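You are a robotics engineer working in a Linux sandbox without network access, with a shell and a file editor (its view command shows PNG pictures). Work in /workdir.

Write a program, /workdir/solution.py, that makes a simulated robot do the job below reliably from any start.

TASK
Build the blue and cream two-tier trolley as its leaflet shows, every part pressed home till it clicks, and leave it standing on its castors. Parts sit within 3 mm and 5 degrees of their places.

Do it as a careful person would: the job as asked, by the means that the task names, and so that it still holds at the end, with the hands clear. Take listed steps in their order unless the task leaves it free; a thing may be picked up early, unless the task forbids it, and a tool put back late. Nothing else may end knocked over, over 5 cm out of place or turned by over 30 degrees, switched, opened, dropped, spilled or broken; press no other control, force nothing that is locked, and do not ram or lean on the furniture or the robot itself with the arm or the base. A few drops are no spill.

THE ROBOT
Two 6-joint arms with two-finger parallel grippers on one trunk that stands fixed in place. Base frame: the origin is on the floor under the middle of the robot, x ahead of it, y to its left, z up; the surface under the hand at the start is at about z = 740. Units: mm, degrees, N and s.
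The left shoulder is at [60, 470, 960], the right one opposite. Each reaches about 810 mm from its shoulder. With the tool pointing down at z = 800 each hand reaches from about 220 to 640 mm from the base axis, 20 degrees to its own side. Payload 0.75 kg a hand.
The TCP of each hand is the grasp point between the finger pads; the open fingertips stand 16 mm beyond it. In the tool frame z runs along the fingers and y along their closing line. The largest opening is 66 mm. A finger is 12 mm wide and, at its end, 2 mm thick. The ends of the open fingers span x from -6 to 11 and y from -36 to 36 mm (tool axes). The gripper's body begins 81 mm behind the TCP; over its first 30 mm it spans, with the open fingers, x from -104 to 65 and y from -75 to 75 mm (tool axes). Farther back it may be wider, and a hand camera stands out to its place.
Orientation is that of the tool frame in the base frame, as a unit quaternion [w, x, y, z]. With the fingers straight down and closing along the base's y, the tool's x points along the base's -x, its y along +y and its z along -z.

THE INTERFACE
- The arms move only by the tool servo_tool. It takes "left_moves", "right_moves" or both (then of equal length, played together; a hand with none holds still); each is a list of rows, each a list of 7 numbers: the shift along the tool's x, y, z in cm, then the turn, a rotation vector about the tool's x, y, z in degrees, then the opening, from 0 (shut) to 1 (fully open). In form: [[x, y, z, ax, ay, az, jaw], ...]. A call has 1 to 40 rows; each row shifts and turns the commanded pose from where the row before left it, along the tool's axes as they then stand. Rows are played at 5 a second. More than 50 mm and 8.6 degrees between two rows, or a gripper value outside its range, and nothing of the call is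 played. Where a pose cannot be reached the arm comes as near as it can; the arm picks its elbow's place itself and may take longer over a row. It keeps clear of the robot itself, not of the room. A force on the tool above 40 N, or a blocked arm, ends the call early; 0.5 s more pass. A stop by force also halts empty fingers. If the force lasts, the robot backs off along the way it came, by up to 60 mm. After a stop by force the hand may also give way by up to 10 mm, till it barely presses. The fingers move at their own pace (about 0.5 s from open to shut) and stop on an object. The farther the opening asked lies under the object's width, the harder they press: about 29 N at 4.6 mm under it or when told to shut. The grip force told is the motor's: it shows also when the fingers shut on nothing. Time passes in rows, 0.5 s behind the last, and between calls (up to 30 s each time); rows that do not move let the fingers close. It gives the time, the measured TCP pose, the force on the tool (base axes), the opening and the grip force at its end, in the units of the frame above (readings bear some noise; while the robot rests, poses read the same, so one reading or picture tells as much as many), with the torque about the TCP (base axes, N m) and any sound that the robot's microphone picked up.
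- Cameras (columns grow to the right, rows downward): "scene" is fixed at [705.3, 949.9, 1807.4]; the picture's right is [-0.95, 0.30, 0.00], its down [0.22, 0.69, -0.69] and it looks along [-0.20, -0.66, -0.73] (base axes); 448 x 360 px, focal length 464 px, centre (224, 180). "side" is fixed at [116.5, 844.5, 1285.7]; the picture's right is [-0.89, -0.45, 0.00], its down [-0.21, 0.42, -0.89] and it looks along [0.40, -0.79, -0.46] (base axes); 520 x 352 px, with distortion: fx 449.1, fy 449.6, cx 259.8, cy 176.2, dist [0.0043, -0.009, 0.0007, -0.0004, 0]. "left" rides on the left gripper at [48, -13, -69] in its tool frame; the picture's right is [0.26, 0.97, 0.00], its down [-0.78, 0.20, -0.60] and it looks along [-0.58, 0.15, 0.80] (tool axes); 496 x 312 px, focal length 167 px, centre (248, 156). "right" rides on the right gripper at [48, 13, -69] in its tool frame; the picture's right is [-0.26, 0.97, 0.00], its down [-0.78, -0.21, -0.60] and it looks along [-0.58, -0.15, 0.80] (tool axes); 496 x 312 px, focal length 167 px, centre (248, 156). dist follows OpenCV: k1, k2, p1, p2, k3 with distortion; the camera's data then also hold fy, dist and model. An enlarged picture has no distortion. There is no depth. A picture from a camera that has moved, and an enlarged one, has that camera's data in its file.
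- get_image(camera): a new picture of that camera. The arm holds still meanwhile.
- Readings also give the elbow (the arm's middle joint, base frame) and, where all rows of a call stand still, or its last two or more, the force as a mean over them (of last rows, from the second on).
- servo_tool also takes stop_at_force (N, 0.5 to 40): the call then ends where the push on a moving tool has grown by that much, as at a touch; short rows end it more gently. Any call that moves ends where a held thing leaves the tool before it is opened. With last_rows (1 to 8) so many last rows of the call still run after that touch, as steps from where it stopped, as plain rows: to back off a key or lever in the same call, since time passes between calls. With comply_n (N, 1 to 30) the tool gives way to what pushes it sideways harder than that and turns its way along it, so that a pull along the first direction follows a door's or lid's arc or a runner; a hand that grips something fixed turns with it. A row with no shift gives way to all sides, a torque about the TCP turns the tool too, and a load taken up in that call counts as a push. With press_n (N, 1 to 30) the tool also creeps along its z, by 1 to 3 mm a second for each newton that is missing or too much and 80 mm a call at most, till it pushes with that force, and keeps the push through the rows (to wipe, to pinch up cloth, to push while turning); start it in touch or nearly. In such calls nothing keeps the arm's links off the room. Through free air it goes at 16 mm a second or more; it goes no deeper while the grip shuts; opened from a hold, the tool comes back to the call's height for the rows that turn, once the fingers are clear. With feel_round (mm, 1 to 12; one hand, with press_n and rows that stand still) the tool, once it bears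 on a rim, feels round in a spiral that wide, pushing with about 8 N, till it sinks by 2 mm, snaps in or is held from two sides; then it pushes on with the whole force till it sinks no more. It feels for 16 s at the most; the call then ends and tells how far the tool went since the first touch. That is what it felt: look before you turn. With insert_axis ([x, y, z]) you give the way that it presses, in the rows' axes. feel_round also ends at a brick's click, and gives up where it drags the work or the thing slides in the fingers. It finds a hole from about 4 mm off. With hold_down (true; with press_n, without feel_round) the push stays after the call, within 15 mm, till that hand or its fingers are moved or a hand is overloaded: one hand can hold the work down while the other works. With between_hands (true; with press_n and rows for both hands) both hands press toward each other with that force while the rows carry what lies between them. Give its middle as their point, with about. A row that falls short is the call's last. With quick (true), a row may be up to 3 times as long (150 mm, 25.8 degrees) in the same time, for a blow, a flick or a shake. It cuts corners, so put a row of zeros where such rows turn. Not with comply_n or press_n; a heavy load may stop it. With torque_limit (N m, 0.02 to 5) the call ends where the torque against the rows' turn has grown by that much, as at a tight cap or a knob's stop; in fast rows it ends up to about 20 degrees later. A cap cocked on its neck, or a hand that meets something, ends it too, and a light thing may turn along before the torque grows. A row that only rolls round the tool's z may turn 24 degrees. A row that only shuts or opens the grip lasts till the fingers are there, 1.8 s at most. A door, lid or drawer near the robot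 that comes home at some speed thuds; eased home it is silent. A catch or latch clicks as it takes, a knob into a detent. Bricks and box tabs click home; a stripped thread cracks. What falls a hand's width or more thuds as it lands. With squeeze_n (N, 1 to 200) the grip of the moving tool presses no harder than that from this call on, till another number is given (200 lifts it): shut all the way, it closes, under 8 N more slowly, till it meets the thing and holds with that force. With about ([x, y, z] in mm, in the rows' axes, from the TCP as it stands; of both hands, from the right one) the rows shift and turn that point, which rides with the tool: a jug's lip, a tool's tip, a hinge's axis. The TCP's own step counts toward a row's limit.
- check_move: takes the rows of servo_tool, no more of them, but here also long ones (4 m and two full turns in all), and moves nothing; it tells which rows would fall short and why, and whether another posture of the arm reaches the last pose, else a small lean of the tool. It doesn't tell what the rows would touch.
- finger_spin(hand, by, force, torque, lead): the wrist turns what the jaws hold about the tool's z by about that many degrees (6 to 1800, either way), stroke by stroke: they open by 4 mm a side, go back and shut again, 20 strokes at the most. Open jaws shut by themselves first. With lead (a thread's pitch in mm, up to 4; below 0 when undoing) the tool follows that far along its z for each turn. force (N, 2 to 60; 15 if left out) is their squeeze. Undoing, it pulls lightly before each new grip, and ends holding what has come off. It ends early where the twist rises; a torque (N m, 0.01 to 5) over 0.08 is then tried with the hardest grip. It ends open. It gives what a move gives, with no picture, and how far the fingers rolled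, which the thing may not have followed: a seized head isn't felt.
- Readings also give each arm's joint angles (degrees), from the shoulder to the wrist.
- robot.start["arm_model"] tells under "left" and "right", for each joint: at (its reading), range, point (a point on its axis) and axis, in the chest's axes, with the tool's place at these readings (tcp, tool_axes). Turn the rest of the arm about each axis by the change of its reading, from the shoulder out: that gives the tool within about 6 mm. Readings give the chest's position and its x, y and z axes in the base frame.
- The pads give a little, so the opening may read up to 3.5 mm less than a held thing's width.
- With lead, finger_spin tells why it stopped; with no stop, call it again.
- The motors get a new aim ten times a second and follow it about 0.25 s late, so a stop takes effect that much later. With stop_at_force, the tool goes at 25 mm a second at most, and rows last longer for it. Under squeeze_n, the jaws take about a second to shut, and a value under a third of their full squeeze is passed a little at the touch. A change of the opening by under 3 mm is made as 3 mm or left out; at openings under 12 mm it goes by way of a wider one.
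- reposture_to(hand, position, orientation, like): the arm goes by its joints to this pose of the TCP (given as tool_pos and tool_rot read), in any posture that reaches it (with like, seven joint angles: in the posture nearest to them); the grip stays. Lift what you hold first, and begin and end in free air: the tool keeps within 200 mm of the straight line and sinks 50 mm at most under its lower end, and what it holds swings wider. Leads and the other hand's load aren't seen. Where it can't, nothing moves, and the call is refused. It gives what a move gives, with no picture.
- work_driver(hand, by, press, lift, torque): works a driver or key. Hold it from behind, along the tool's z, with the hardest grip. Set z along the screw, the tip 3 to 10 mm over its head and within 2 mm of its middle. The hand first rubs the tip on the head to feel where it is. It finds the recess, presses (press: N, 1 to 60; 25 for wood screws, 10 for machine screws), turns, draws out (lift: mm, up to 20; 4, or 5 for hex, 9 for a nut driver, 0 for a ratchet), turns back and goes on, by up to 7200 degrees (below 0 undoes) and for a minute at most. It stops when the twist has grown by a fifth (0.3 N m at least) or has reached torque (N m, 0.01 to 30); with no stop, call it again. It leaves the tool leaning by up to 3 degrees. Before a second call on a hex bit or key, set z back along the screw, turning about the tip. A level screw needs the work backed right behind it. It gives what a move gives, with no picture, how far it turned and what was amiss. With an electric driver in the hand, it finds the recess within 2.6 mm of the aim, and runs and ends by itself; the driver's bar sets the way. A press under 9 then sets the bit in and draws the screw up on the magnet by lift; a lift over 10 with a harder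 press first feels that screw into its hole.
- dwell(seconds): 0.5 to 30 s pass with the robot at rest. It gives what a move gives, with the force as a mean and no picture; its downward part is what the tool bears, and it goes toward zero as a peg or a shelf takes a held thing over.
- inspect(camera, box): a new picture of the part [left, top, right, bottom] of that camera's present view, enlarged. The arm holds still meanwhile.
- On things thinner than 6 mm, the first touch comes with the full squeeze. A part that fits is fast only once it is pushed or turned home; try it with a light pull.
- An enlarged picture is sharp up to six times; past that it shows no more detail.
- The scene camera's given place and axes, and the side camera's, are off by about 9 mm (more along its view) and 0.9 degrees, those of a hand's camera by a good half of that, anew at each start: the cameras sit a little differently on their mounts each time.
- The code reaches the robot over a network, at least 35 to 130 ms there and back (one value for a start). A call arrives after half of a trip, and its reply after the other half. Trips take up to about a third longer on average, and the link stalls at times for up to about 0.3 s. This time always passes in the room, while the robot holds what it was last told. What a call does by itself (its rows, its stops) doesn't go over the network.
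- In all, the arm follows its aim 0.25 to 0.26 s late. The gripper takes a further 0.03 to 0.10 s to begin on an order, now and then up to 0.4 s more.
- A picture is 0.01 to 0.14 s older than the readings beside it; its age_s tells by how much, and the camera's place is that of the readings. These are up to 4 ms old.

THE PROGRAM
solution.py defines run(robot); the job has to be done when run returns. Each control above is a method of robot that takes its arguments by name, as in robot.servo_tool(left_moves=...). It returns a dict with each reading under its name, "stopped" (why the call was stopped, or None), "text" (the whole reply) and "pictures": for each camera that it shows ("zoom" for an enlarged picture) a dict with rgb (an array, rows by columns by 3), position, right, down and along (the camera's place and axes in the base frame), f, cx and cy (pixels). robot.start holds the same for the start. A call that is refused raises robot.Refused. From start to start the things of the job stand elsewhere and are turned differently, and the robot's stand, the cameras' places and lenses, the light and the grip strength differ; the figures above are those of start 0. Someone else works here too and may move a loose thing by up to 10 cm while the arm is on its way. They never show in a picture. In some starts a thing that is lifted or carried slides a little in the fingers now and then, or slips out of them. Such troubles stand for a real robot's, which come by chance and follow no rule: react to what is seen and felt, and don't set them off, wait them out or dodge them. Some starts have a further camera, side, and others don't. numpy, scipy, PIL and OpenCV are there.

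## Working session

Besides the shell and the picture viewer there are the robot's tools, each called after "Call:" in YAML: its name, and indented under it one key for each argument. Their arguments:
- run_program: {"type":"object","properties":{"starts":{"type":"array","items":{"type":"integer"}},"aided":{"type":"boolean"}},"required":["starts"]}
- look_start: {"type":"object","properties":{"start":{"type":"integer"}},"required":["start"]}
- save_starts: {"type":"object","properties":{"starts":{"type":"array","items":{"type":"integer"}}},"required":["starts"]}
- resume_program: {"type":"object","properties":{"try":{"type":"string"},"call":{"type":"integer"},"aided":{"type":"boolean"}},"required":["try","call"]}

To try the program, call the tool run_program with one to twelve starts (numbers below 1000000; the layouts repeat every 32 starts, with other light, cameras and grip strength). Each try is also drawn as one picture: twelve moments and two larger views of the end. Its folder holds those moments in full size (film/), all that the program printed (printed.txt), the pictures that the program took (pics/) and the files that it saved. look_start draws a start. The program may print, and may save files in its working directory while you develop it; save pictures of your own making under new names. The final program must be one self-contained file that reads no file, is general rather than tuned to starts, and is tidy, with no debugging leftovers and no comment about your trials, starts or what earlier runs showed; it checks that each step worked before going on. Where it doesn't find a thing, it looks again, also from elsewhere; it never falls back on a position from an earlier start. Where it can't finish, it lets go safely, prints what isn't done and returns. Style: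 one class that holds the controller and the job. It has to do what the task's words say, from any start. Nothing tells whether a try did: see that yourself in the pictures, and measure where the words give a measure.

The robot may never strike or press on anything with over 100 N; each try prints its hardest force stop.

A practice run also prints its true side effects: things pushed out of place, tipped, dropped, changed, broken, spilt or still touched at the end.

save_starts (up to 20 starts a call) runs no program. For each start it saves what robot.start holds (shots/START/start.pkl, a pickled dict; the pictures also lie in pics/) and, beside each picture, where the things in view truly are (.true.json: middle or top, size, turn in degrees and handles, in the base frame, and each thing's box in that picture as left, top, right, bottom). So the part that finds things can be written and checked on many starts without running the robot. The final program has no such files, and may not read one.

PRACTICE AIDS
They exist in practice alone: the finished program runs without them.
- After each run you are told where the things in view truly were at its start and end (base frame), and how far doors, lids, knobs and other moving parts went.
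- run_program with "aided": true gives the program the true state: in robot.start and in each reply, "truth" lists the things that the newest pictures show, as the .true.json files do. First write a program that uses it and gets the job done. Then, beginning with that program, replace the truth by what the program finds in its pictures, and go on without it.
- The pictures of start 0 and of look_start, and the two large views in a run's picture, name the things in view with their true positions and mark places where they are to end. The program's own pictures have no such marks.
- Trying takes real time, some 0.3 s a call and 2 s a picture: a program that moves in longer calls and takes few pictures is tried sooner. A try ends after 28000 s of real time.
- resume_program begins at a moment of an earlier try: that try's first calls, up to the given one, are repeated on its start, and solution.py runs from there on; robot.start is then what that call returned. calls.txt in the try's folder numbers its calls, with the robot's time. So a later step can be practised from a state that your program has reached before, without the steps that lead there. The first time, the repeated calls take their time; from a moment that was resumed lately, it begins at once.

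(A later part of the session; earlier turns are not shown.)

```bash
cd /workdir; wc -l src/*; cat mk.sh; cat devb.py
```

```text
  232 src/10_math.py
  123 src/20_pattern.py
  211 src/30_parts.py
  329 src/50_control.py
  339 src/60_survey.py
  196 src/70_handle.py
    3 src/90_run.py
 1433 total
#!/bin/bash
cd /workdir && cat src/[0-9]*.py > main.py && python3 -c "import main"
import sys,pickle,time,traceback,os
from main import *
np.set_printoptions(precision=2,suppress=True,linewidth=190)
class Spy:
    def __init__(s,robot): s._r=robot; s.start=robot.start; s.Refused=robot.Refused; s.calls=[]; s.truth=None; s.n=0
    def __getattr__(s,n):
        def f(**k):
            s.n+=1
            try: r=getattr(s._r,n)(**k)
            except s.Refused as e: s.owner.note('REFUSED',n,e,np.array(k.get('like',0))); raise
            if r.get('pictures'): s.truth=r.get('truth')
            if r.get('stopped'): s.owner.note('STOPPED',n,r['stopped'])
            ex=[l for l in r['text'].split('\n') if n not in('get_image','inspect') and not l.startswith(('left','right','chest','t:','truth'))]
            if ex: s.owner.note('TEXT',ex)
            return r
        return f
class Dev(TrolleyBuilder):
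    def __init__(s,robot):
        spy=Spy(robot); spy.owner=s; s.views=[]; s.tag=''; s.out=open('notes.txt','w'); s.t0=time.time()
        if robot.start['t']>0: spy.start=pickle.load(open('/workdir/shots/0/start.pkl','rb'))
        super().__init__(spy); s.reading=spy.start=robot.start
    def note(s,*a): print('[%d t%.0f v%d]'%(s.robot.n,s.reading['t'],len(s.views)),*[round(float(x),2) if isinstance(x,(float,np.floating)) else x for x in a],file=s.out,flush=True)
    def picture(s,*a,**k):
        V=super().picture(*a,**k); V.truth=s.robot.truth; V.tag=s.tag or sys._getframe(2 if sys._getframe(1).f_code.co_name=='look' else 1).f_code.co_name; V.n=s.robot.n; V.solids=dict(s.solids); s.views.append(V); return V
    def state(s): return {k:v for k,v in s.__dict__.items() if k not in('robot','reading','views','out','t0','tag')}
    def save(s):
        pickle.dump(dict(log=[Record(**{**{k:v for k,v in vars(V).items() if k not in('evidence','covered','edges')},'rgb':np.clip(V.rgb+.5,0,255).astype(np.uint8)}) for V in s.views],state=s.state(),start=s.robot.start),open('log.pkl','wb'))
        s.note('real %.0f s cpu %.0f s'%(time.time()-s.t0,time.process_time()))
    def mark(s,name):
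        pickle.dump(s.state(),open('state_%s_%d.pkl'%(name,s.robot.n),'wb')); s.note('MARK',name)
def go(robot,job,cls=Dev):
    s=cls(robot)
    try: job(s)
    except Exception: s.note(traceback.format_exc()); print(traceback.format_exc()[-600:])
    finally: s.save()
def castor_truth(L,near):
    c=min((t for t in L if t['name']=='blue castor'),key=lambda t:norm(np.array(t['centre'])-near)); p=np.array(c['centre'])
    sw=min((t for t in L if 'swivel' in t['name']),key=lambda t:norm(np.array(t['pivot'])-p)); wh=[t for t in L if t['name']==sw['name'].replace('swivel','wheel')][0]
    z=unit(sw['axis']); d=np.array(wh['pivot'])-p; z=z*np.sign(z@d); x=unit(np.cross(wh['axis'],z)); x=x*np.sign(x@d)
    R=np.c_[x,np.cross(z,x),z]; return frame(R,(p-9*z+wh['pivot']-R@[8.5,0,36.3])/2)
def load(run):
    D=pickle.load(open('/workdir/runs/'+run+'/log.pkl','rb')); s=TrolleyBuilder.__new__(TrolleyBuilder); s.__dict__.update(D['state']); s.reading=D['start']
    for V in D['log']: V.rgb=V.rgb.astype(np.float32)
    return s,D['log']
def overlay(V,T,kind,edges=True):
    im=np.clip(255*(np.clip(V.rgb,0,255)/255)**.6,0,255).astype(np.uint8).copy()
    if edges and hasattr(V,'edges'):
        for u,v in V.edges: cv2.circle(im,(int(u),int(v)),1,(0,255,0),-1)
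    for T in (T if isinstance(T,list) else [T]):
        for piece in SHAPES[kind]:
            hull=cv2.convexHull(np.round((np.clip(project(V,place(T,piece)),-4000,4000)-.5)*8).astype(np.int32)); cv2.polylines(im,[hull],True,(255,0,0),1,cv2.LINE_AA,shift=3)
    return im
def resume(s,run,n):
    import glob
    keep=dict(s.solids)
    s.__dict__.update(pickle.load(open(glob.glob('/workdir/runs/%s/state_*_%d.pkl'%(run,n))[0],'rb'))); s.robot.n=n
    for k,v in keep.items(): s.solids.setdefault(k,v)
class Loud(Dev):
    def creep(s,hand,poses,point,*a,**k):
        for T in poses:
            r=super().creep(hand,[T],point,*a,**k); s.note('  creep',place(s.pose(hand),point)-place(T,point),rotvec((inv(T)@s.pose(hand))[:3,:3]),s.arms[hand].sense.round().astype(int),s.reading[hand+'_ft_force'])
            if not r: return r
        return True
```

```bash
cd /workdir; cat src/10_math.py src/30_parts.py
```

```text
"""Builds the two-tier trolley: castors, turn over, tubes, upper tray, end caps.

Lengths are in mm, angles in degrees and forces in N; a pose is a 4 x 4 matrix.
The arms calibrate themselves on the pinwheel pattern of the blue tray, and all
places are measured in the frame that results, with the table top at TABLE.
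"""
from itertools import product
from types import SimpleNamespace as Record

import cv2
import numpy as np
from scipy.spatial import cKDTree
from scipy.spatial.transform import Rotation

X, Y, Z = np.eye(3)
HANDS = ("left", "right")
SIDE = {"left": 1, "right": -1}
OTHER = {"left": "right", "right": "left"}
TABLE = 740.0


# ---------------------------------------------------------------- geometry

def rot(vector):
    return Rotation.from_rotvec(np.asarray(vector, float), degrees=True).as_matrix()


def rotvec(R):
    return Rotation.from_matrix(R).as_rotvec(degrees=True)


def about(axis, angle):
    """Rotation matrices about coordinate axis 0, 1 or 2."""
    angle = np.radians(angle)
    R = np.zeros(np.shape(angle) + (3, 3))
    i, j = (axis + 1) % 3, (axis + 2) % 3
    R[..., axis, axis] = 1
    R[..., i, i] = R[..., j, j] = np.cos(angle)
    R[..., j, i] = np.sin(angle)
    R[..., i, j] = -np.sin(angle)
    return R


def norm(v):
    return np.linalg.norm(v, axis=-1)


def unit(v):
    return np.asarray(v, float) / norm(v)[..., None]


def heading(v):
    return np.degrees(np.arctan2(v[..., 1], v[..., 0]))


def frame(R=np.eye(3), p=(0, 0, 0)):
    R, p = np.asarray(R, float), np.asarray(p, float)
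    T = np.zeros(np.broadcast_shapes(R.shape[:-2], p.shape[:-1]) + (4, 4))
    T[..., :3, :3], T[..., :3, 3], T[..., 3, 3] = R, p, 1
    return T


def shift(p):
    return frame(p=p)


def turn(axis, angle):
    return frame(about(axis, angle))


def twist(x):
    return frame(rot(x[:3]), x[3:6])


def inv(T):
    R = np.swapaxes(T[..., :3, :3], -1, -2)
    return frame(R, -(R @ T[..., :3, 3:])[..., 0])


def place(T, points):
    """Points given in the axes of T (one pose or many), in the outer axes."""
    points = np.asarray(points, float)
    origin = T[..., None, :3, 3] if points.ndim > 1 else T[..., :3, 3]
    return points @ np.swapaxes(T[..., :3, :3], -1, -2) + origin


def between(A, B, n):
    """n poses on the straight way from A (left out) to B."""
    s = np.arange(1, n + 1)[:, None] / n
    R = rot(s * rotvec(B[:3, :3] @ A[:3, :3].T)) @ A[:3, :3]
    return frame(R, A[:3, 3] + s * (B[:3, 3] - A[:3, 3]))


def squared(R):
    u, _, vt = np.linalg.svd(R)
    return u @ vt


def flat(xy, z=0.0):
    return np.c_[xy, np.full(len(xy), z)]


def grid(*values):
    """The columns of all combinations of the values."""
    return np.array(list(product(*values)), float).T


def box(T, size):
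    return Record(T=T, half=np.array(size, float) / 2)


def box_distance(solid, points):
    d = np.abs((points - solid.T[:3, 3]) @ solid.T[:3, :3]) - solid.half
    return norm(np.maximum(d, 0)) + np.minimum(d.max(-1), 0)


def fit(residual, x, weights, scales, step=0.02):
    """Robust Gauss-Newton fit with a prior that pulls x to zero."""
    x, weights = np.array(x, float), np.asarray(weights, float)
    for scale in scales:
        r = residual(x)
        J = np.array([residual(x + d) - r for d in step * np.eye(len(x))]) / step
        Jw = J / (1 + (r / scale) ** 2) ** 2
        x -= np.linalg.solve(Jw @ J.T + np.diag(weights ** 2 + 1e-3), Jw @ r + weights ** 2 * x)
    return x


# ---------------------------------------------------------------- the arms

UPPER_ARM, FOREARM, HAND = np.array([59.55, 0, 300]), 300.0, 199.75
JOINT_RANGE = np.array([[-172, 172], [-100, 67], [28, 172], [-168, 168], [-100, 121], [-168, 168]])
JOINT_SIGN = {"left": np.array([-1, 1, 1, -1, 1, -1]), "right": np.ones(6)}
SAG = np.array([0, 0.158, 0.17, 1.3, 1.1, 0])            # degrees per N m of own weight
GIVE = np.array([1.33, 0.21, 0.23, 3.0, 1.3, 3.0])       # degrees per N m of load
FRICTION = np.array([0.22, 0.25, 0.27, 0.1, 0.07, 0.26])  # degrees by which a joint trails,
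DRAG = np.array([0, 0.064, 0.055, 0, 0, 0])               # and how many more per N m
STILL = np.array([0.015, 0.015, 0.025, 0.03, 0.02, 0.1])  # steps too small to turn a joint round for
OPENING = 66.0
PLATFORM = (410, 2000, 1690)  # what the arms stand on, as a box round the origin
IMAGE_SIZE = np.array([496, 312])


def chain(q):
    """Elbow, wrist and tool pose from the shoulder, for joint angles q."""
    base = about(2, q[..., 0])
    elbow = base @ about(1, q[..., 1]) @ UPPER_ARM
    forearm = base @ about(1, q[..., 1] + q[..., 2])
    wrist = elbow + FOREARM * forearm[..., 2]
    R = forearm @ about(2, q[..., 3]) @ about(1, q[..., 4]) @ about(2, q[..., 5])
    return elbow, wrist, frame(R, wrist + HAND * R[..., 2])


def unchain(T, flip):
    """Joint angles for tool poses T (nan out of reach); flip is the sign of the wrist's bend."""
    R = T[..., :3, :3]
    wrist = T[..., :3, 3] - HAND * R[..., 2]
    upper, far = norm(UPPER_ARM), norm(wrist)
    crank = np.degrees(np.arctan2(UPPER_ARM[0], UPPER_ARM[2]))
    with np.errstate(invalid="ignore"):
        bend = np.arccos((far ** 2 - upper ** 2 - FOREARM ** 2) / (2 * upper * FOREARM))
        rise = np.arccos((far ** 2 + upper ** 2 - FOREARM ** 2) / (2 * upper * far))
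    q1 = heading(wrist)
    q2 = np.degrees(np.arctan2(norm(wrist[..., :2]), wrist[..., 2]) - rise) - crank
    q3 = np.degrees(bend) + crank
    M = np.swapaxes(about(2, q1) @ about(1, q2 + q3), -1, -2) @ R
    q4 = heading(flip * M[..., :2, 2])
    q5 = np.degrees(np.arctan2(flip * norm(M[..., :2, 2]), M[..., 2, 2]))
    q6 = np.degrees(np.arctan2(flip * M[..., 2, 1], -flip * M[..., 2, 0]))
    return np.stack([q1, q2, q3, q4, q5, q6], -1)


def allowed(q):
    return ((q > JOINT_RANGE[:, 0]) & (q < JOINT_RANGE[:, 1])).all(-1)


def strain(q):
    """A cost for postures near full stretch, near a joint's end or with a straight wrist."""
    ends = np.minimum(q - JOINT_RANGE[:, 0], JOINT_RANGE[:, 1] - q)
    bend = np.abs(q[..., 4])
    cost = 30 * (np.clip(1 - ends / 20, 0, 1) ** 2).sum(-1) + 40 * np.clip(2 - bend / 18, 0, 2) ** 2
    return np.where(allowed(q) & (bend > 13), cost + 0.08 * np.abs(q[..., 3]), np.inf)


def weight_torque(q):
    """What the arm's own weight asks of each joint, in N m."""
    elbow, wrist, T = chain(q)
    pitch = about(2, q[..., 0])[..., 1]
    bend = (about(2, q[..., 0]) @ about(1, q[..., 1] + q[..., 2]) @ about(2, q[..., 3]))[..., 1]
    hand = 53 * T[..., :3, 2]
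    forearm = hand + 1.2 * (wrist - elbow)
    moments = [0 * hand, forearm + 2.01 * elbow, forearm, hand, hand, 0 * hand]
    axes = [pitch, pitch, pitch, unit(wrist - elbow), bend, bend]
    return np.stack([9.81e-3 * (np.cross(Z, m) * a).sum(-1) for m, a in zip(moments, axes)], -1)


def jacobian(q, point):
    """How a point of the tool moves with each joint, in mm per degree."""
    p = place(chain(q + np.r_[np.zeros((1, 6)), 0.01 * np.eye(6)])[2], point)
    return (p[1:] - p[0]).T / 0.01


def command_for(q, sense, load=0):
    """What the joints must be told so that, moving in that sense, they reach q and exert a load."""
    weight = weight_torque(q)
    return q - SAG * weight + GIVE * load + sense * (FRICTION + DRAG * np.abs(load - weight))


def camera_mount(hand):
    s = SIDE[hand]
    axes = [[0.2565 * s, 0.9665, 0], [-0.776, 0.205 * s, -0.5965], [-0.576, 0.1543 * s, 0.8025]]
    return frame(squared(np.array(axes).T), [48, -13.3 * s, -69.5])


def pointing(yaw, tilt, roll=0):
    """Tool axes: fingers down, then tilted toward the heading yaw, then rolled about themselves."""
    return about(2, yaw) @ about(1, -np.asarray(tilt)) @ np.diag([-1.0, 1, -1]) @ about(2, roll)


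def hand_spheres(hand, opening):
    """Spheres (x, y, z, radius) that cover the gripper, with a margin that grows from the tips."""
    spheres = []
    for z, side in product((15, 11, 6, 0, -8, -18, -30, -44, -60), (1, -1)):
        radius = np.interp(z, [-60, -30, 0, 15], [13, 10.5, 3.2, 1.2])
        low, high = np.interp(z, [-60, -30, 15], [-24, -18, -2.5]), np.interp(z, [-60, -30, 15], [31, 20, 9.5])
        y = side * (opening / 2 + radius + 0.05 * (16 - z))
        for x in np.linspace(low + radius, high - radius, 3):
            spheres.append([x, y, z, radius + 0.04 * (15 - z)])
    spheres += [[x, y, -96, 29] for x, y in product((-13, 13), (-54, -27, 0, 27, 54))]
    spheres += [[50, y - 13 * SIDE[hand], -82, 24] for y in (-10, 10)]
    spheres += [[-55, 0, -114, 33], [-84, 0, -118, 33], [0, 0, -135, 40], [0, 0, -170, 40]]
    return np.array(spheres)


def level(T, height):
    """The pose of a tray that lies flat at that height, either way up."""
    return frame(about(2, heading(T[:3, 0])) @ about(0, 180 * (T[2, 2] < 0)), [*T[:2, 3], height])


# ---------------------------------------------------------------- the small parts
# A part's frame lies at the end that goes into a socket, z along the part. A castor's wheel
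# trails toward x and turns about y. Shapes are lists of convex pieces.

def lathe(*profile, arc=(0, 345), n=24):
    circle = about(2, np.linspace(*arc, n))[:, :2, 0]
    return np.vstack([flat(radius * circle, z) for radius, z in profile])


AXLE = np.array([8.5, 0, 36.3])
WHEEL = frame(np.c_[X, Z, -Y], AXLE)
TUBE_LENGTH, TUBE_PITCH, TUBE_REST_HEIGHT = 180.0, 45.0, 22.0
SHAPES = {
    "castor": [lathe((5.4, 0), (6.2, 1.2), (6.2, 15)), lathe((7.85, 15), (7.85, 18)), lathe((6.9, 18), (6.9, 32)),
               place(WHEEL, lathe((13, -11.9), (13.8, -11), (13.8, 11), (13, 11.9))),
               place(WHEEL, lathe((16.1, -10.5), (16.1, 10.5), arc=(-177, -10), n=12))],
    "cap": [lathe((5.4, 0), (6.2, 1.2), (6.2, 9)), lathe((9.1, 9), (9.1, 17.5), (7, 22))],
    "tube": [lathe((6.2, 0), (6.2, TUBE_LENGTH))]}
MIDDLE = {"castor": np.array([5, 0, 28.0]), "cap": np.array([0, 0, 14.0]), "tube": Z * TUBE_LENGTH / 2}
RESTS = {  # the ways in which a part comes to lie
    "castor": [about(1, pitch) for pitch in (59, -91, 0, 15, 35)] + [about(0, 90), about(0, -90)],
    "cap": [about(1, 90), np.eye(3), about(1, 180)]}
BLOCKS = {"cap strip": (50, (200, 44, 14)), "castor block": (60, (236, 56, 22))}  # hole pitch, size
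TRAY_BLUE = np.array([0.70, 1, 1.22])
FINGER = ((18, -4, 11, 4), (-30, -20, 21, 24), (-50, -26, 33, 31), (-75, -32, 33, 38))  # z, x range, thickness
CALIBRATION_VIEWS = (  # yaw, tilt and roll of the left tool, and the camera's distance
    (0, 0, 0, 230), (10, 25, -30, 260), (-30, 30, 40, 210), (-45, 45, 0, 300), (-50, 80, 25, 260),
    (-85, 70, -50, 250), (-80, 25, 20, 200), (-140, 10, 0, 240), (-100, -15, 0, 170), (-60, 0, 60, 280),
    (-40, 15, -70, 170), (-10, 50, 60, 220))


def part_box(kind, T):
    points = np.vstack(SHAPES[kind])
    return box(T @ shift((points.min(0) + points.max(0)) / 2), np.ptp(points, axis=0) - 2)


def corners(solid, margin=0):
    return place(solid.T, grid((1, -1), (1, -1), (1, -1)).T * (solid.half + margin))


def paint(image, pixels, value=1):
    """Fills the convex hull of the pixels."""
    hull = cv2.convexHull(np.round((np.clip(pixels, -4000, 4000) - 0.5) * 8).astype(np.int32))
    cv2.fillConvexPoly(image, hull, value, shift=3)


def hues(rgb, blur=0.8):
    """Red over green and green over blue, as logarithms, and the brightness."""
    light = np.log(cv2.GaussianBlur(rgb.astype(np.float32), (0, 0), blur) + 4)
    return light[..., 0] - light[..., 1], light[..., 1] - light[..., 2], np.exp(light[..., 1])


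def blueness(rgb):
    """From -1 on wood, paper and cream plastic to 1 on blue plastic."""
    red, green, _ = hues(rgb)
    return np.clip(-(red + green + 0.12) / 0.12, -1, 1)


def partness(rgb):
    """Like blueness, but it takes in the castors' dark grey hubs and cuts edges in their middle."""
    r, g, b = cv2.split(cv2.GaussianBlur(rgb.astype(np.float32), (0, 0), 0.9))
    share = np.interp(r, [60, 110], [0.82, 1.05]).astype(np.float32)
    return np.clip((b - share * r - 2) / (0.1 * r + 4), -1, 1)


def creamness(rgb):
    """From -1 on wood and blue plastic to 1 on cream plastic."""
    red, green, _ = hues(rgb)
    return np.clip(np.minimum((0.115 - red) / 0.06, (green - 0.07) / 0.06), -1, 1)


def bar(length, width, yaw, reach, at=(0, 0)):
    """A square picture, reach pixels from middle to edge, of a turned rectangle."""
    u, v = np.meshgrid(*[np.arange(-reach, reach + 1)] * 2)
    p = np.stack([u, v], -1) @ about(2, yaw)[:2, :2] - at
    return np.clip(np.array([length, width]) / 2 + 0.5 - np.abs(p), 0, 1).prod(-1).astype(np.float32)


def best_turns(image, kernel, yaws):
    """The best response of a turned kernel at each pixel, and the yaw that gives it."""
    responses = np.array([cv2.filter2D(image, -1, kernel(yaw), borderType=cv2.BORDER_CONSTANT) for yaw in yaws])
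    return responses.max(0), np.asarray(yaws)[responses.argmax(0)]


def edge_points(evidence, covered):
    """Points, finer than a pixel, where the evidence changes its sign."""
    contours, _ = cv2.findContours((evidence > 0).astype(np.uint8), cv2.RETR_LIST, cv2.CHAIN_APPROX_NONE)
    u, v = np.vstack([c[::3, 0] for c in contours if len(c) > 60] + [np.zeros((0, 2), int)]).T
    blocked = cv2.dilate(np.pad(covered[1:-1, 1:-1], 1, constant_values=True).astype(np.uint8), np.ones((7, 7)))
    u, v = u[blocked[v, u] == 0], v[blocked[v, u] == 0]
    slope = np.c_[cv2.Sobel(evidence, -1, 1, 0)[v, u], cv2.Sobel(evidence, -1, 0, 1)[v, u]] / 8
    steep = norm(slope)[:, None] + 1e-6
    return np.c_[u, v] + 0.5 - slope / steep * np.clip(evidence[v, u, None] / steep, 0, 1)


def outline_distance(view, T, shape, pixels):
    """How far the pixels lie outside the outline of a shape, in mm at the shape."""
    distances = []
    for piece in shape:
        hull = cv2.convexHull(project(view, place(T, piece)).astype(np.float32))[:, 0].astype(float)
        edges = np.roll(hull, -1, 0) - hull
        long = norm(edges) > 0.05
        normals = unit(edges[long]) @ [[0, -1], [1, 0]]
        distances.append((pixels @ normals.T - (hull[long] * normals).sum(1)).max(1))
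    return np.min(distances, 0) * place(inv(view.T), place(T, shape[-1].mean(0)))[2] / view.f


def fit_outline(views, T, kind, prior, reach=(3, 2, 1.2, 0.8)):
    """Moves a part, from T, until its outline lies on the edges in the views.

    The prior weighs turns about and shifts along the part's own axes.
    """
    def pose(x):
        return T @ shift(MIDDLE[kind]) @ twist(x) @ shift(-MIDDLE[kind])

    x = np.zeros(6)
    for limit in reach:
        near = [v.edges[np.abs(outline_distance(v, pose(x), SHAPES[kind], v.edges)) < 1.5 * limit] for v in views]
        x = fit(lambda x: np.concatenate([outline_distance(v, pose(x), SHAPES[kind], p) for v, p in zip(views, near)]),
                x, prior, [limit, limit], step=0.05)
    return pose(x)


def agreement(views, T, kind):
    """The mean evidence inside the outline of a part, over the views."""
    total, area = 0.0, 1.0
    for view in views:
        inside = np.zeros(view.evidence.shape, np.uint8)
        for piece in SHAPES[kind]:
            paint(inside, project(view, place(T, piece)))
        total += view.evidence[(inside > 0) & ~view.covered].sum()
        area += ((inside > 0) & ~view.covered).sum()
    return total / area


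def match_part(views, kind, point, floor):
    """The resting pose near a point whose outline covers most evidence, and how much that is in mm²."""
    plane, reach, play = shift([*point[:2], floor + 12]), 48, 24
    maps = []
    for view in views:
        evidence = Record(**{**vars(view), "rgb": np.where(view.covered, 0, view.evidence).astype(np.float32)})
        image, seen = rectify(evidence, plane, (reach + play, reach + play), 1)
        maps.append(image * seen)
    best = (-np.inf, None)
    for rest, yaw in product(RESTS[kind], range(0, 360, 10)):
        if kind == "cap" and abs(rest[2, 2]) > 0.9 and yaw:
            continue
        T = frame(about(2, yaw) @ rest) @ shift(-MIDDLE[kind])
        T = shift([*point[:2], floor - place(T, np.vstack(SHAPES[kind]))[:, 2].min()]) @ T
        score = 0
        for view, image in zip(views, maps):
            shadow, eye = np.zeros((2 * reach, 2 * reach), np.float32), view.T[:3, 3] - plane[:3, 3]
            for piece in SHAPES[kind]:
                rays = place(T, piece) - view.T[:3, 3]
                paint(shadow, (eye - rays * eye[2] / rays[:, 2:])[:, :2] + reach + 0.5)
            score = score + cv2.matchTemplate(image, shadow, cv2.TM_CCORR) / len(views)
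        _, top, _, at = cv2.minMaxLoc(score)
        if top > best[0]:
            best = (top, shift([at[0] - play, at[1] - play, 0]) @ T)
    return best

PAD = np.array([3.5, 0, 16])  # the middle of the fingertips' edge, in the tool's axes
HOLDS = {  # the opening for each hold, and the widths that it may read
    "wheel": (36, 19.5, 25), "stem": (24, 9, 14), "cap": (27, 14.5, 19.5), "tube": (26, 9, 14), "wall": (24, 0.7, 5)}
PAWL = np.array([[-4, 35], [-4, 11], [-6, 7], [-7.5, 4.5], [-9, 2.5], [-11, 0.8], [-13.3, -0.1], [-15.2, -0.6],
                 [-15.2, -2.6], [-15, -5], [-12, -5.6], [-8.5, -7], [-4.5, -9.5], [-1, -12.5]])
SEAT = {"castor": 15, "cap": 9}


def upright(across, origin):
    """The frame with z up whose y lies along a level direction."""
    return frame(about(2, heading(across) - 90), origin)


def fingers(pitch, flip, tips):
    """The tool pitched about y, with the middle of its fingertips at a point."""
    return frame(about(1, pitch) @ pointing(flip, 0), tips) @ shift(-PAD)


def grasps(kind, T):
    """Ways to hold a castor or cap: the hold, tool poses, their costs, and the part's pose in the tool.

    A castor that is held by its wheel swings freely; its pose is then that of its axle, with z along the tool.
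    """
    pitch, flip, yaw, roll = grid(range(-50, 51, 10), (0, 180), (0, -12, 12, -24, 24), (0, -8, 8, -16, 16))
    cost = np.abs(yaw) + 1.5 * np.abs(roll)
    off, tilt = frame(about(2, yaw) @ about(0, roll)), np.radians(pitch)
    if kind == "castor" and abs(T[2, 1]) < 0.6:
        grip = fingers(0, flip, -10 * Z)
        return "wheel", upright(T[:3, 1], place(T, AXLE)) @ off @ turn(1, pitch) @ grip, cost + pitch ** 2 / 80, inv(grip)
    along, height = (15.7, 9.1) if kind == "cap" else (8, 10.5)
    depth = height - 2.7 - 6 * np.abs(np.sin(tilt)) - 15 * np.abs(np.sin(np.radians(roll)))
    grip = fingers(pitch, flip, np.c_[6 * np.cos(tilt) - 6, 0 * tilt, -depth])
    cost += np.where(depth < 0.5, np.inf, 0) + (pitch ** 2 / 80 if kind == "cap" else (pitch + 10) ** 2 / 40)
    if kind == "castor":
        cost[pitch > 0] = np.inf
    poses = upright(np.cross(Z, T[:3, 2]), place(T, Z * along)) @ off @ grip
    return "cap" if kind == "cap" else "stem", poses, cost, inv(grip) @ turn(1, 90) @ shift(-Z * along)


def approach(poses, back=(55, 20, 0)):
    """Ways that lead along the tool to the poses."""
    return poses[:, None] @ shift(-np.outer(back, Z))
```

```bash
cd /workdir; cat src/50_control.py
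```

```text
class TrolleyBuilder:
    """The controller of both arms and the job."""

    def __init__(self, robot):
        self.robot, self.reading = robot, robot.start
        self.arms = {hand: Record(
            shoulder=np.add(robot.start["arm_model"][hand]["point"][1], robot.start["chest position"]),
            offsets=np.zeros(6), base=np.eye(4), eye=camera_mount(hand), command=None, sense=np.ones(6),
            opening=OPENING, hold=None, inside=None, load=np.zeros((0, 4)),
            gain=np.ones(3, np.float32)) for hand in HANDS}
        self.focal = robot.start["pictures"]["left"]["f"]
        self.solids, self.trays, self.parts, self.wheels = {"platform": box(np.eye(4), PLATFORM)}, {}, {}, {}
        for hand, arm in self.arms.items():
            arm.base = shift(arm.shoulder)
            self.solids[hand] = box(shift(arm.shoulder - 100 * Z), [200, 200, 260])
        self.snaps = 0
        self.random = np.random.default_rng(0)

    # ------------------------------------------------------------ readings and kinematics

    def call(self, control, **arguments):
        self.reading = getattr(self.robot, control)(**arguments)
        for line in self.reading["text"].splitlines():
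            if line.startswith("heard"):
                self.snaps += line.count("snap") + line.count("click")
        return not self.reading["stopped"]

    def joints(self, hand):
        """The joint readings, sharpened by the finer reading of the tool's place."""
        q = np.delete(self.reading[hand + "_joint angles"], 2) * JOINT_SIGN[hand]
        miss = self.reading[hand + "_tool_pos"] - self.arms[hand].shoulder - chain(q)[2][:3, 3]
        return q + np.linalg.pinv(jacobian(q, np.zeros(3)), 1e-2) @ miss

    def forward(self, hand, q):
        arm = self.arms[hand]
        return arm.base @ chain(q + arm.offsets)[2]

    def pose(self, hand):
        return self.forward(hand, self.joints(hand))

    def width(self, hand):
        return self.reading[hand + "_grip_width"]

    def inverse(self, hand, T, near=None):
        """Joint angles for tool poses, with the wrist nearest to a posture; nan where there are none."""
        arm = self.arms[hand]
        near = self.joints(hand) if near is None else near
        both = np.array([unchain(inv(arm.base) @ T, flip) - arm.offsets for flip in (1, -1)])
        both[~allowed(both)] = np.nan
        way = np.nan_to_num(np.abs(both - near).sum(-1), nan=np.inf)
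        return np.where((way[0] <= way[1])[..., None], both[0], both[1])

    # ------------------------------------------------------------ room

    def body(self, hand, q, opening=None, load=None):
        """Centres and radii of the spheres that cover the forearm, the hand and its load."""
        arm = self.arms[hand]
        spheres = np.r_[hand_spheres(hand, self.width(hand) if opening is None else opening),
                        arm.load if load is None else load]
        elbow, wrist, T = chain(q + arm.offsets)
        along = np.linspace(0, 1, 7)[:, None]
        forearm = place(arm.base, wrist[..., None, :] * (1 - along) + elbow[..., None, :] * along)
        return (np.concatenate([place(arm.base @ T, spheres[:, :3]), forearm], -2),
                np.r_[spheres[:, 3], np.full(7, 45)])

    def room(self, hand, q, opening=None, load=None, ignore=()):
        """The gap that each posture leaves to the table, the things on it and the other arm."""
        gap = np.full(len(q), -np.inf)
        valid = ~np.isnan(q).any(-1)
        if not valid.any():
            return gap
        centres, radii = self.body(hand, q[valid], opening, load)
        least = np.full(centres.shape[:2], 100.0) if "table" in ignore else centres[..., 2] - TABLE
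        low, high = centres.min(0), centres.max(0)
        for name, solid in self.solids.items():
            close = box_distance(solid, (low + high) / 2) - norm(high - low) / 2 - radii < 30
            if name not in ignore and close.any():
                least[:, close] = np.minimum(least[:, close], box_distance(solid, centres[:, close]))
        if "arm" not in ignore:
            others, sizes = self.body(OTHER[hand], self.joints(OTHER[hand]))
            apart, index = cKDTree(others).query(centres[:, ::3], distance_upper_bound=150)
            least[:, ::3] = np.minimum(least[:, ::3], apart - np.r_[sizes, 0][index] - 25)
        gap[valid] = np.minimum((least - radii).min(-1), 30)
        return gap

    def way_room(self, hand, a, b, margin):
        """Whether the straight way between two postures is free; its ends may be tighter."""
        steps = int(np.abs((b - a) * [3, 3, 2, 1, 1, 0.7]).max() / 4) + 3
        gap = self.room(hand, np.linspace(a, b, steps))
        ramp = np.arange(steps) * 2.0
        return (gap >= np.minimum(margin, np.minimum(gap[0] + ramp, gap[-1] + ramp[::-1]) - 2)).all()

    def route(self, hand, goal, margin=12):
        """Postures that lead to the goal through free air."""
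        start = self.joints(hand)
        if self.way_room(hand, start, goal, margin):
            return [goal]
        ends = []
        for q in (start, goal):
            T = self.forward(hand, q)
            moves = [shift(Z * up) @ T @ shift(-Z * back) for up, back in product((0, 50, 120, 220), (0, 60, 140))]
            options = np.r_[self.inverse(hand, np.array(moves[1:]), q), [self.home(hand)],
                            q + self.random.normal(size=(20, 6)) * [15, 15, 15, 20, 25, 20] - [0, 20, 0, 0, 0, 0]]
            options = options[allowed(options) & (np.abs(options[:, 4]) > 10) & (self.room(hand, options) > margin)]
            ends.append([q] + [via for via in options if self.way_room(hand, q, via, margin)])
        pairs = sorted(product(*ends), key=lambda p: norm(np.diff([start, *p, goal], axis=0)).sum())
        for a, b in pairs[1:200]:
            if self.way_room(hand, a, b, margin):
                return [q for q in (a, b) if q is not start and q is not goal] + [goal]
        raise RuntimeError(f"no free way for the {hand} arm")

    def plan(self, hand, ways, cost=0, margin=0, **room):
        """The best of several ways, each a row of tool poses, that the arm can follow; or None."""
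        arm = self.arms[hand]
        q = np.concatenate([unchain(inv(arm.base) @ ways, flip) - arm.offsets for flip in (1, -1)])
        cost = (np.tile(cost + np.zeros(len(ways)), 2) + strain(q).max(1)
                + 0.02 * np.abs(q[:, 0] - self.joints(hand)).sum(1))
        cost[np.isnan(cost) | (np.abs(q - np.roll(q, 1, 1))[:, 1:] > 50).any((1, 2))] = np.inf
        order, best = np.argsort(cost)[:np.isfinite(cost).sum()], None
        for some in np.array_split(order, len(order) * q.shape[1] // 150 + 1):
            if len(some) == 0 or (best and cost[some[0]] > best.cost):
                break
            gap = self.room(hand, q[some].reshape(-1, 6), **room).reshape(len(some), -1).min(1) - margin
            total = np.where(gap > 0, cost[some] + 20 * np.exp(-np.abs(gap) / 3), np.inf)
            i = some[total.argmin()]
            if total.min() < (best.cost if best else np.inf):
                best = Record(hand=hand, index=i % len(ways), poses=ways[i % len(ways)], q=q[i], cost=total.min())
        return best

    # ------------------------------------------------------------ motion

    @staticmethod
    def home(hand):
        return np.array([-15.0 * SIDE[hand], -25, 105, 0, 85, 0])

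    def swing(self, hand, q):
        """Goes straight through joint space, and so learns again what the arm is commanded to."""
        arm = self.arms[hand]
        sense = np.tanh((q - self.joints(hand)) / 0.3)
        command = command_for(q, sense)
        T = chain(command)[2]
        done = self.call("reposture_to", hand=hand, position=(T[:3, 3] + arm.shoulder).tolist(),
                         orientation=np.roll(Rotation.from_matrix(T[:3, :3]).as_quat(), 1).tolist(),
                         like=np.insert(command * JOINT_SIGN[hand], 2, 0).tolist())
        arm.command, arm.sense = command if done else None, sense
        return done

    def travel(self, hand, goal):
        """Takes the hand through free air to a posture. False if something stopped it."""
        pending, refusals = self.route(hand, goal), 0
        while pending:
            try:
                if not self.swing(hand, pending[0]):
                    return False
                pending.pop(0)
            except self.robot.Refused:
                refusals += 1
                if refusals > 6:
                    raise RuntimeError(f"the {hand} arm refuses its way")
                start = self.joints(hand)
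                share = min((0.5, 0.35, 0.65), key=lambda s: abs(start[4] + s * (pending[0] - start)[4]) < 12)
                pending.insert(0, start + share * (pending[0] - start))
        return True

    def park(self, hand):
        if np.abs(self.joints(hand) - self.home(hand)).max() > 5:
            self.travel(hand, self.home(hand))

    def play(self, commands, **options):
        """Plays equally long lists of joint commands, each from the arm's present one. False if stopped."""
        q = np.array([[self.arms[hand].command, *commands[hand]] for hand in commands])
        needed = np.r_[True, (np.abs(np.diff(q, axis=1))[..., :3] > 0.1).any((0, 2))] | (np.arange(q.shape[1]) % 2 == 0)
        needed[-1] = True
        aims = chain(q[:, needed])[2]
        steps = inv(aims[:, :-1]) @ aims[:, 1:]
        turns = norm(rotvec(steps[..., :3, :3].reshape(-1, 3, 3))).reshape(steps.shape[:2])
        parts = np.maximum(turns / 5, norm(steps[..., :3, 3]) / 25).max(0).astype(int) + 1
        rows = {}
        for hand, moves in zip(commands, steps):
            pieces = [np.r_[[np.eye(4)], between(np.eye(4), move, n)] for move, n in zip(moves, parts)]
            moves = np.concatenate([inv(p[:-1]) @ p[1:] for p in pieces] + [[np.eye(4)] * 2])
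            rows[hand] = np.c_[moves[:, :3, 3] / 10, rotvec(moves[:, :3, :3]),
                               np.full(len(moves), self.arms[hand].opening / OPENING)].tolist()
        done = all(self.call("servo_tool", **{h + "_moves": rows[h][first:first + 40] for h in rows}, **options)
                   for first in range(0, parts.sum() + 2, 40))
        for hand in commands:
            self.arms[hand].command = commands[hand][-1] if done else None
        return done

    def follow(self, paths, **options):
        """Takes one or both hands through equally long lists of poses. False if the call was stopped.

        Wherever a joint turns round, a row of its own first takes up the joint's friction.
        """
        commands = {}
        for hand, poses in paths.items():
            arm, q = self.arms[hand], self.joints(hand)
            if arm.command is None:
                self.swing(hand, q)
            last, drift = arm.command, np.clip(arm.command - command_for(q, arm.sense), -1.5, 1.5)
            commands[hand] = []
            for T in poses:
                goal = min((unchain(inv(arm.base) @ T, flip) - arm.offsets for flip in (1, -1)),
                           key=lambda option: np.abs(option - q).sum())
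                self.expect(not np.isnan(goal).any(), f"a pose is out of the {hand} arm's reach")
                sense = np.where(np.abs(goal - q) > STILL, np.sign(goal - q), arm.sense)
                before, after = command_for(goal, arm.sense) + drift, command_for(goal, sense) + drift
                commands[hand] += [last + after - before, after]
                last, q, arm.sense = after, goal, sense
        return self.play(commands, **options)

    def glide(self, goals, step=10, **options):
        """Moves one or both hands along straight lines, by about step mm a row."""
        ways = [inv(self.pose(hand)) @ T for hand, T in goals.items()]
        n = int(max(max(norm(T[:3, 3]) / step, norm(rotvec(T[:3, :3])) / 4) for T in ways)) + 1
        return self.follow({hand: between(self.pose(hand), T, n) for hand, T in goals.items()}, **options)

    def eased(self, hand, T, point, weights):
        """A pose that brings a point of the tool to its place at T, and spares the stiff joints a reversal.

        The weights tell how many mm a degree about each of the tool's axes is worth.
        """
        q = self.joints(hand)
        moves = inv(self.pose(hand)) @ np.r_[self.forward(hand, q + 0.01 * np.eye(6)), [T]]
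        effects = np.c_[place(moves, point) - point, rotvec(moves[:, :3, :3]) * weights]
        options = []
        for free in product((1, 0), repeat=3):
            J = effects[:6].T / 0.01 * [*free, 1, 1, 1]
            change = np.linalg.solve(J.T @ J + 0.02 * np.eye(6), J.T @ effects[6])
            turned = (change * self.arms[hand].sense < -STILL)[:3]
            options.append((norm(J @ change - effects[6]) ** 2 + turned @ [0.4, 1.2, 1.2], change))
        return self.forward(hand, q + min(options, key=lambda option: option[0])[1])

    def creep(self, hand, poses, point, weights=0.6):
        """Takes a point of the tool through close poses, with a fresh reading before each."""
        return all(self.follow({hand: [self.eased(hand, T, point, weights)]}, comply_n=30) for T in poses)

    def settle(self, hand, T, point=np.zeros(3), tolerance=0.4, weights=0.6):
        """Glides to a pose in free air and corrects what is left over. False if it doesn't get there."""
        def miss():
            return norm(place(self.pose(hand), point) - place(T, point))

        if miss() > 4 and not self.glide({hand: T}, 6, comply_n=30):
            return False
        for _ in range(5):
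            if not tolerance < miss() < 15 or not self.creep(hand, [T], point, weights):
                break
        return miss() < 3

    def grip(self, hands, opening, **options):
        """Opens or shuts the fingers of a hand, or of several, to an opening in mm."""
        hands = [hands] if hands in HANDS else hands
        for hand in hands:
            self.arms[hand].opening = opening
        self.call("servo_tool", **{h + "_moves": [[0] * 6 + [opening / OPENING]] * 2 for h in hands}, **options)

    # ------------------------------------------------------------ looking

    def picture(self, hand, target=None, size=None):
        """A picture from a hand; with a target, enlarged to take in size mm around it."""
        self.call("dwell", seconds=0.5)
        q = self.joints(hand)
        T = self.forward(hand, q) @ self.arms[hand].eye
        if target is None:
            reply = self.robot.get_image(camera=hand)
        else:
            p = place(inv(T), target)
            half = IMAGE_SIZE / 2 * np.clip(size * self.focal / p[2] / IMAGE_SIZE[1], 1 / 6, 1)
            middle = np.clip(IMAGE_SIZE / 2 + self.focal * p[:2] / p[2], half, IMAGE_SIZE - half)
            reply = self.robot.inspect(camera=hand, box=[int(v) for v in (*middle - half, *middle + half)])
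        shot = reply["pictures"][hand if target is None else "zoom"]
        return Record(rgb=shot["rgb"] * self.arms[hand].gain, f=shot["f"], centre=np.array([shot["cx"], shot["cy"]]),
                      T=T, q=q, hand=hand, opening=self.width(hand))

    def covered(self, view, names=()):
        """The pixels that show the hand's own fingers or one of the named solids."""
        mask = np.zeros(view.rgb.shape[:2], np.uint8)
        tool = view.T @ inv(self.arms[view.hand].eye)
        for side, sections in product((1, -1), zip(FINGER, FINGER[1:])):
            paint(mask, project(view, place(tool, [[x, side * (view.opening / 2 + y), z] for z, *span, thick in sections
                                                   for x, y in product(span, (-1, thick))])))
        for name in set(names) & set(self.solids):
            ends = corners(self.solids[name], 1)
            points = (ends[:, None, None] + (ends[:, None] - ends[:, None, None]) * np.linspace(0, 1, 12)[:, None])
            points = points.reshape(-1, 3)
            points = points[place(inv(view.T), points)[:, 2] > 40]
            if len(points):
                paint(mask, project(view, points))
        return mask > 0

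    def hidden(self, eyes, target, ignore=()):
        """Whether a solid stands between each eye and the target."""
        way = unit(eyes - target)[:, None] * np.arange(10, 150, 5)[:, None] + target
        blocked = np.zeros(len(eyes), bool)
        for name, solid in self.solids.items():
            if name not in ignore:
                blocked |= (box_distance(solid, way) < 4).any(1)
        return blocked

    def viewpoint(self, hand, target, distance, direction=Z, ignore=(), avoid=()):
        """A free posture whose camera sees the target from about that direction and distance."""
        arm = self.arms[hand]
        bearing = heading(target - arm.shoulder)
        yaw, tilt, roll, far = grid(range(-90, 91, 30), (-30, -15, 0, 15, 30, 45, 60), (-60, -30, 0, 30, 60),
                                    (1, 1.3, 1.7))
        R = pointing(bearing + yaw, tilt, roll)
        sight = R @ unit([-0.25, 0.08 * SIDE[hand], 0.97])
        eyes = target - sight * (distance * far)[:, None]
        q = self.inverse(hand, frame(R, eyes - R @ arm.eye[:3, 3]))
        cost = (np.degrees(np.arccos(np.clip(-sight @ unit(direction), -1, 1))) + 50 * (far - 1)
                + 0.04 * np.abs(q - self.joints(hand)).sum(1) + 0.08 * np.abs(q[:, 3]) + 200 * (np.abs(q[:, 4]) < 15))
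        for view in avoid:
            cost += 90 * np.clip(1 - norm(unit(view.T[:3, 3] - target) + sight) / 0.65, 0, 1)
        order = np.argsort(cost)[:np.isfinite(cost).sum()]
        for some in np.array_split(order, len(order) // 40 + 1):
            good = some[(self.room(hand, q[some]) > 20) & ~self.hidden(eyes[some], target, ignore)]
            if len(good):
                return q[good[0]]
        return None

    def look(self, hand, target, distance, size=None, **wishes):
        """Goes to a viewpoint and takes a picture there; None if there is none."""
        q = self.viewpoint(hand, np.asarray(target, float), distance, **wishes)
        if q is None:
            return None
        self.travel(hand, q)
        return self.picture(hand, target if size else None, size)
```

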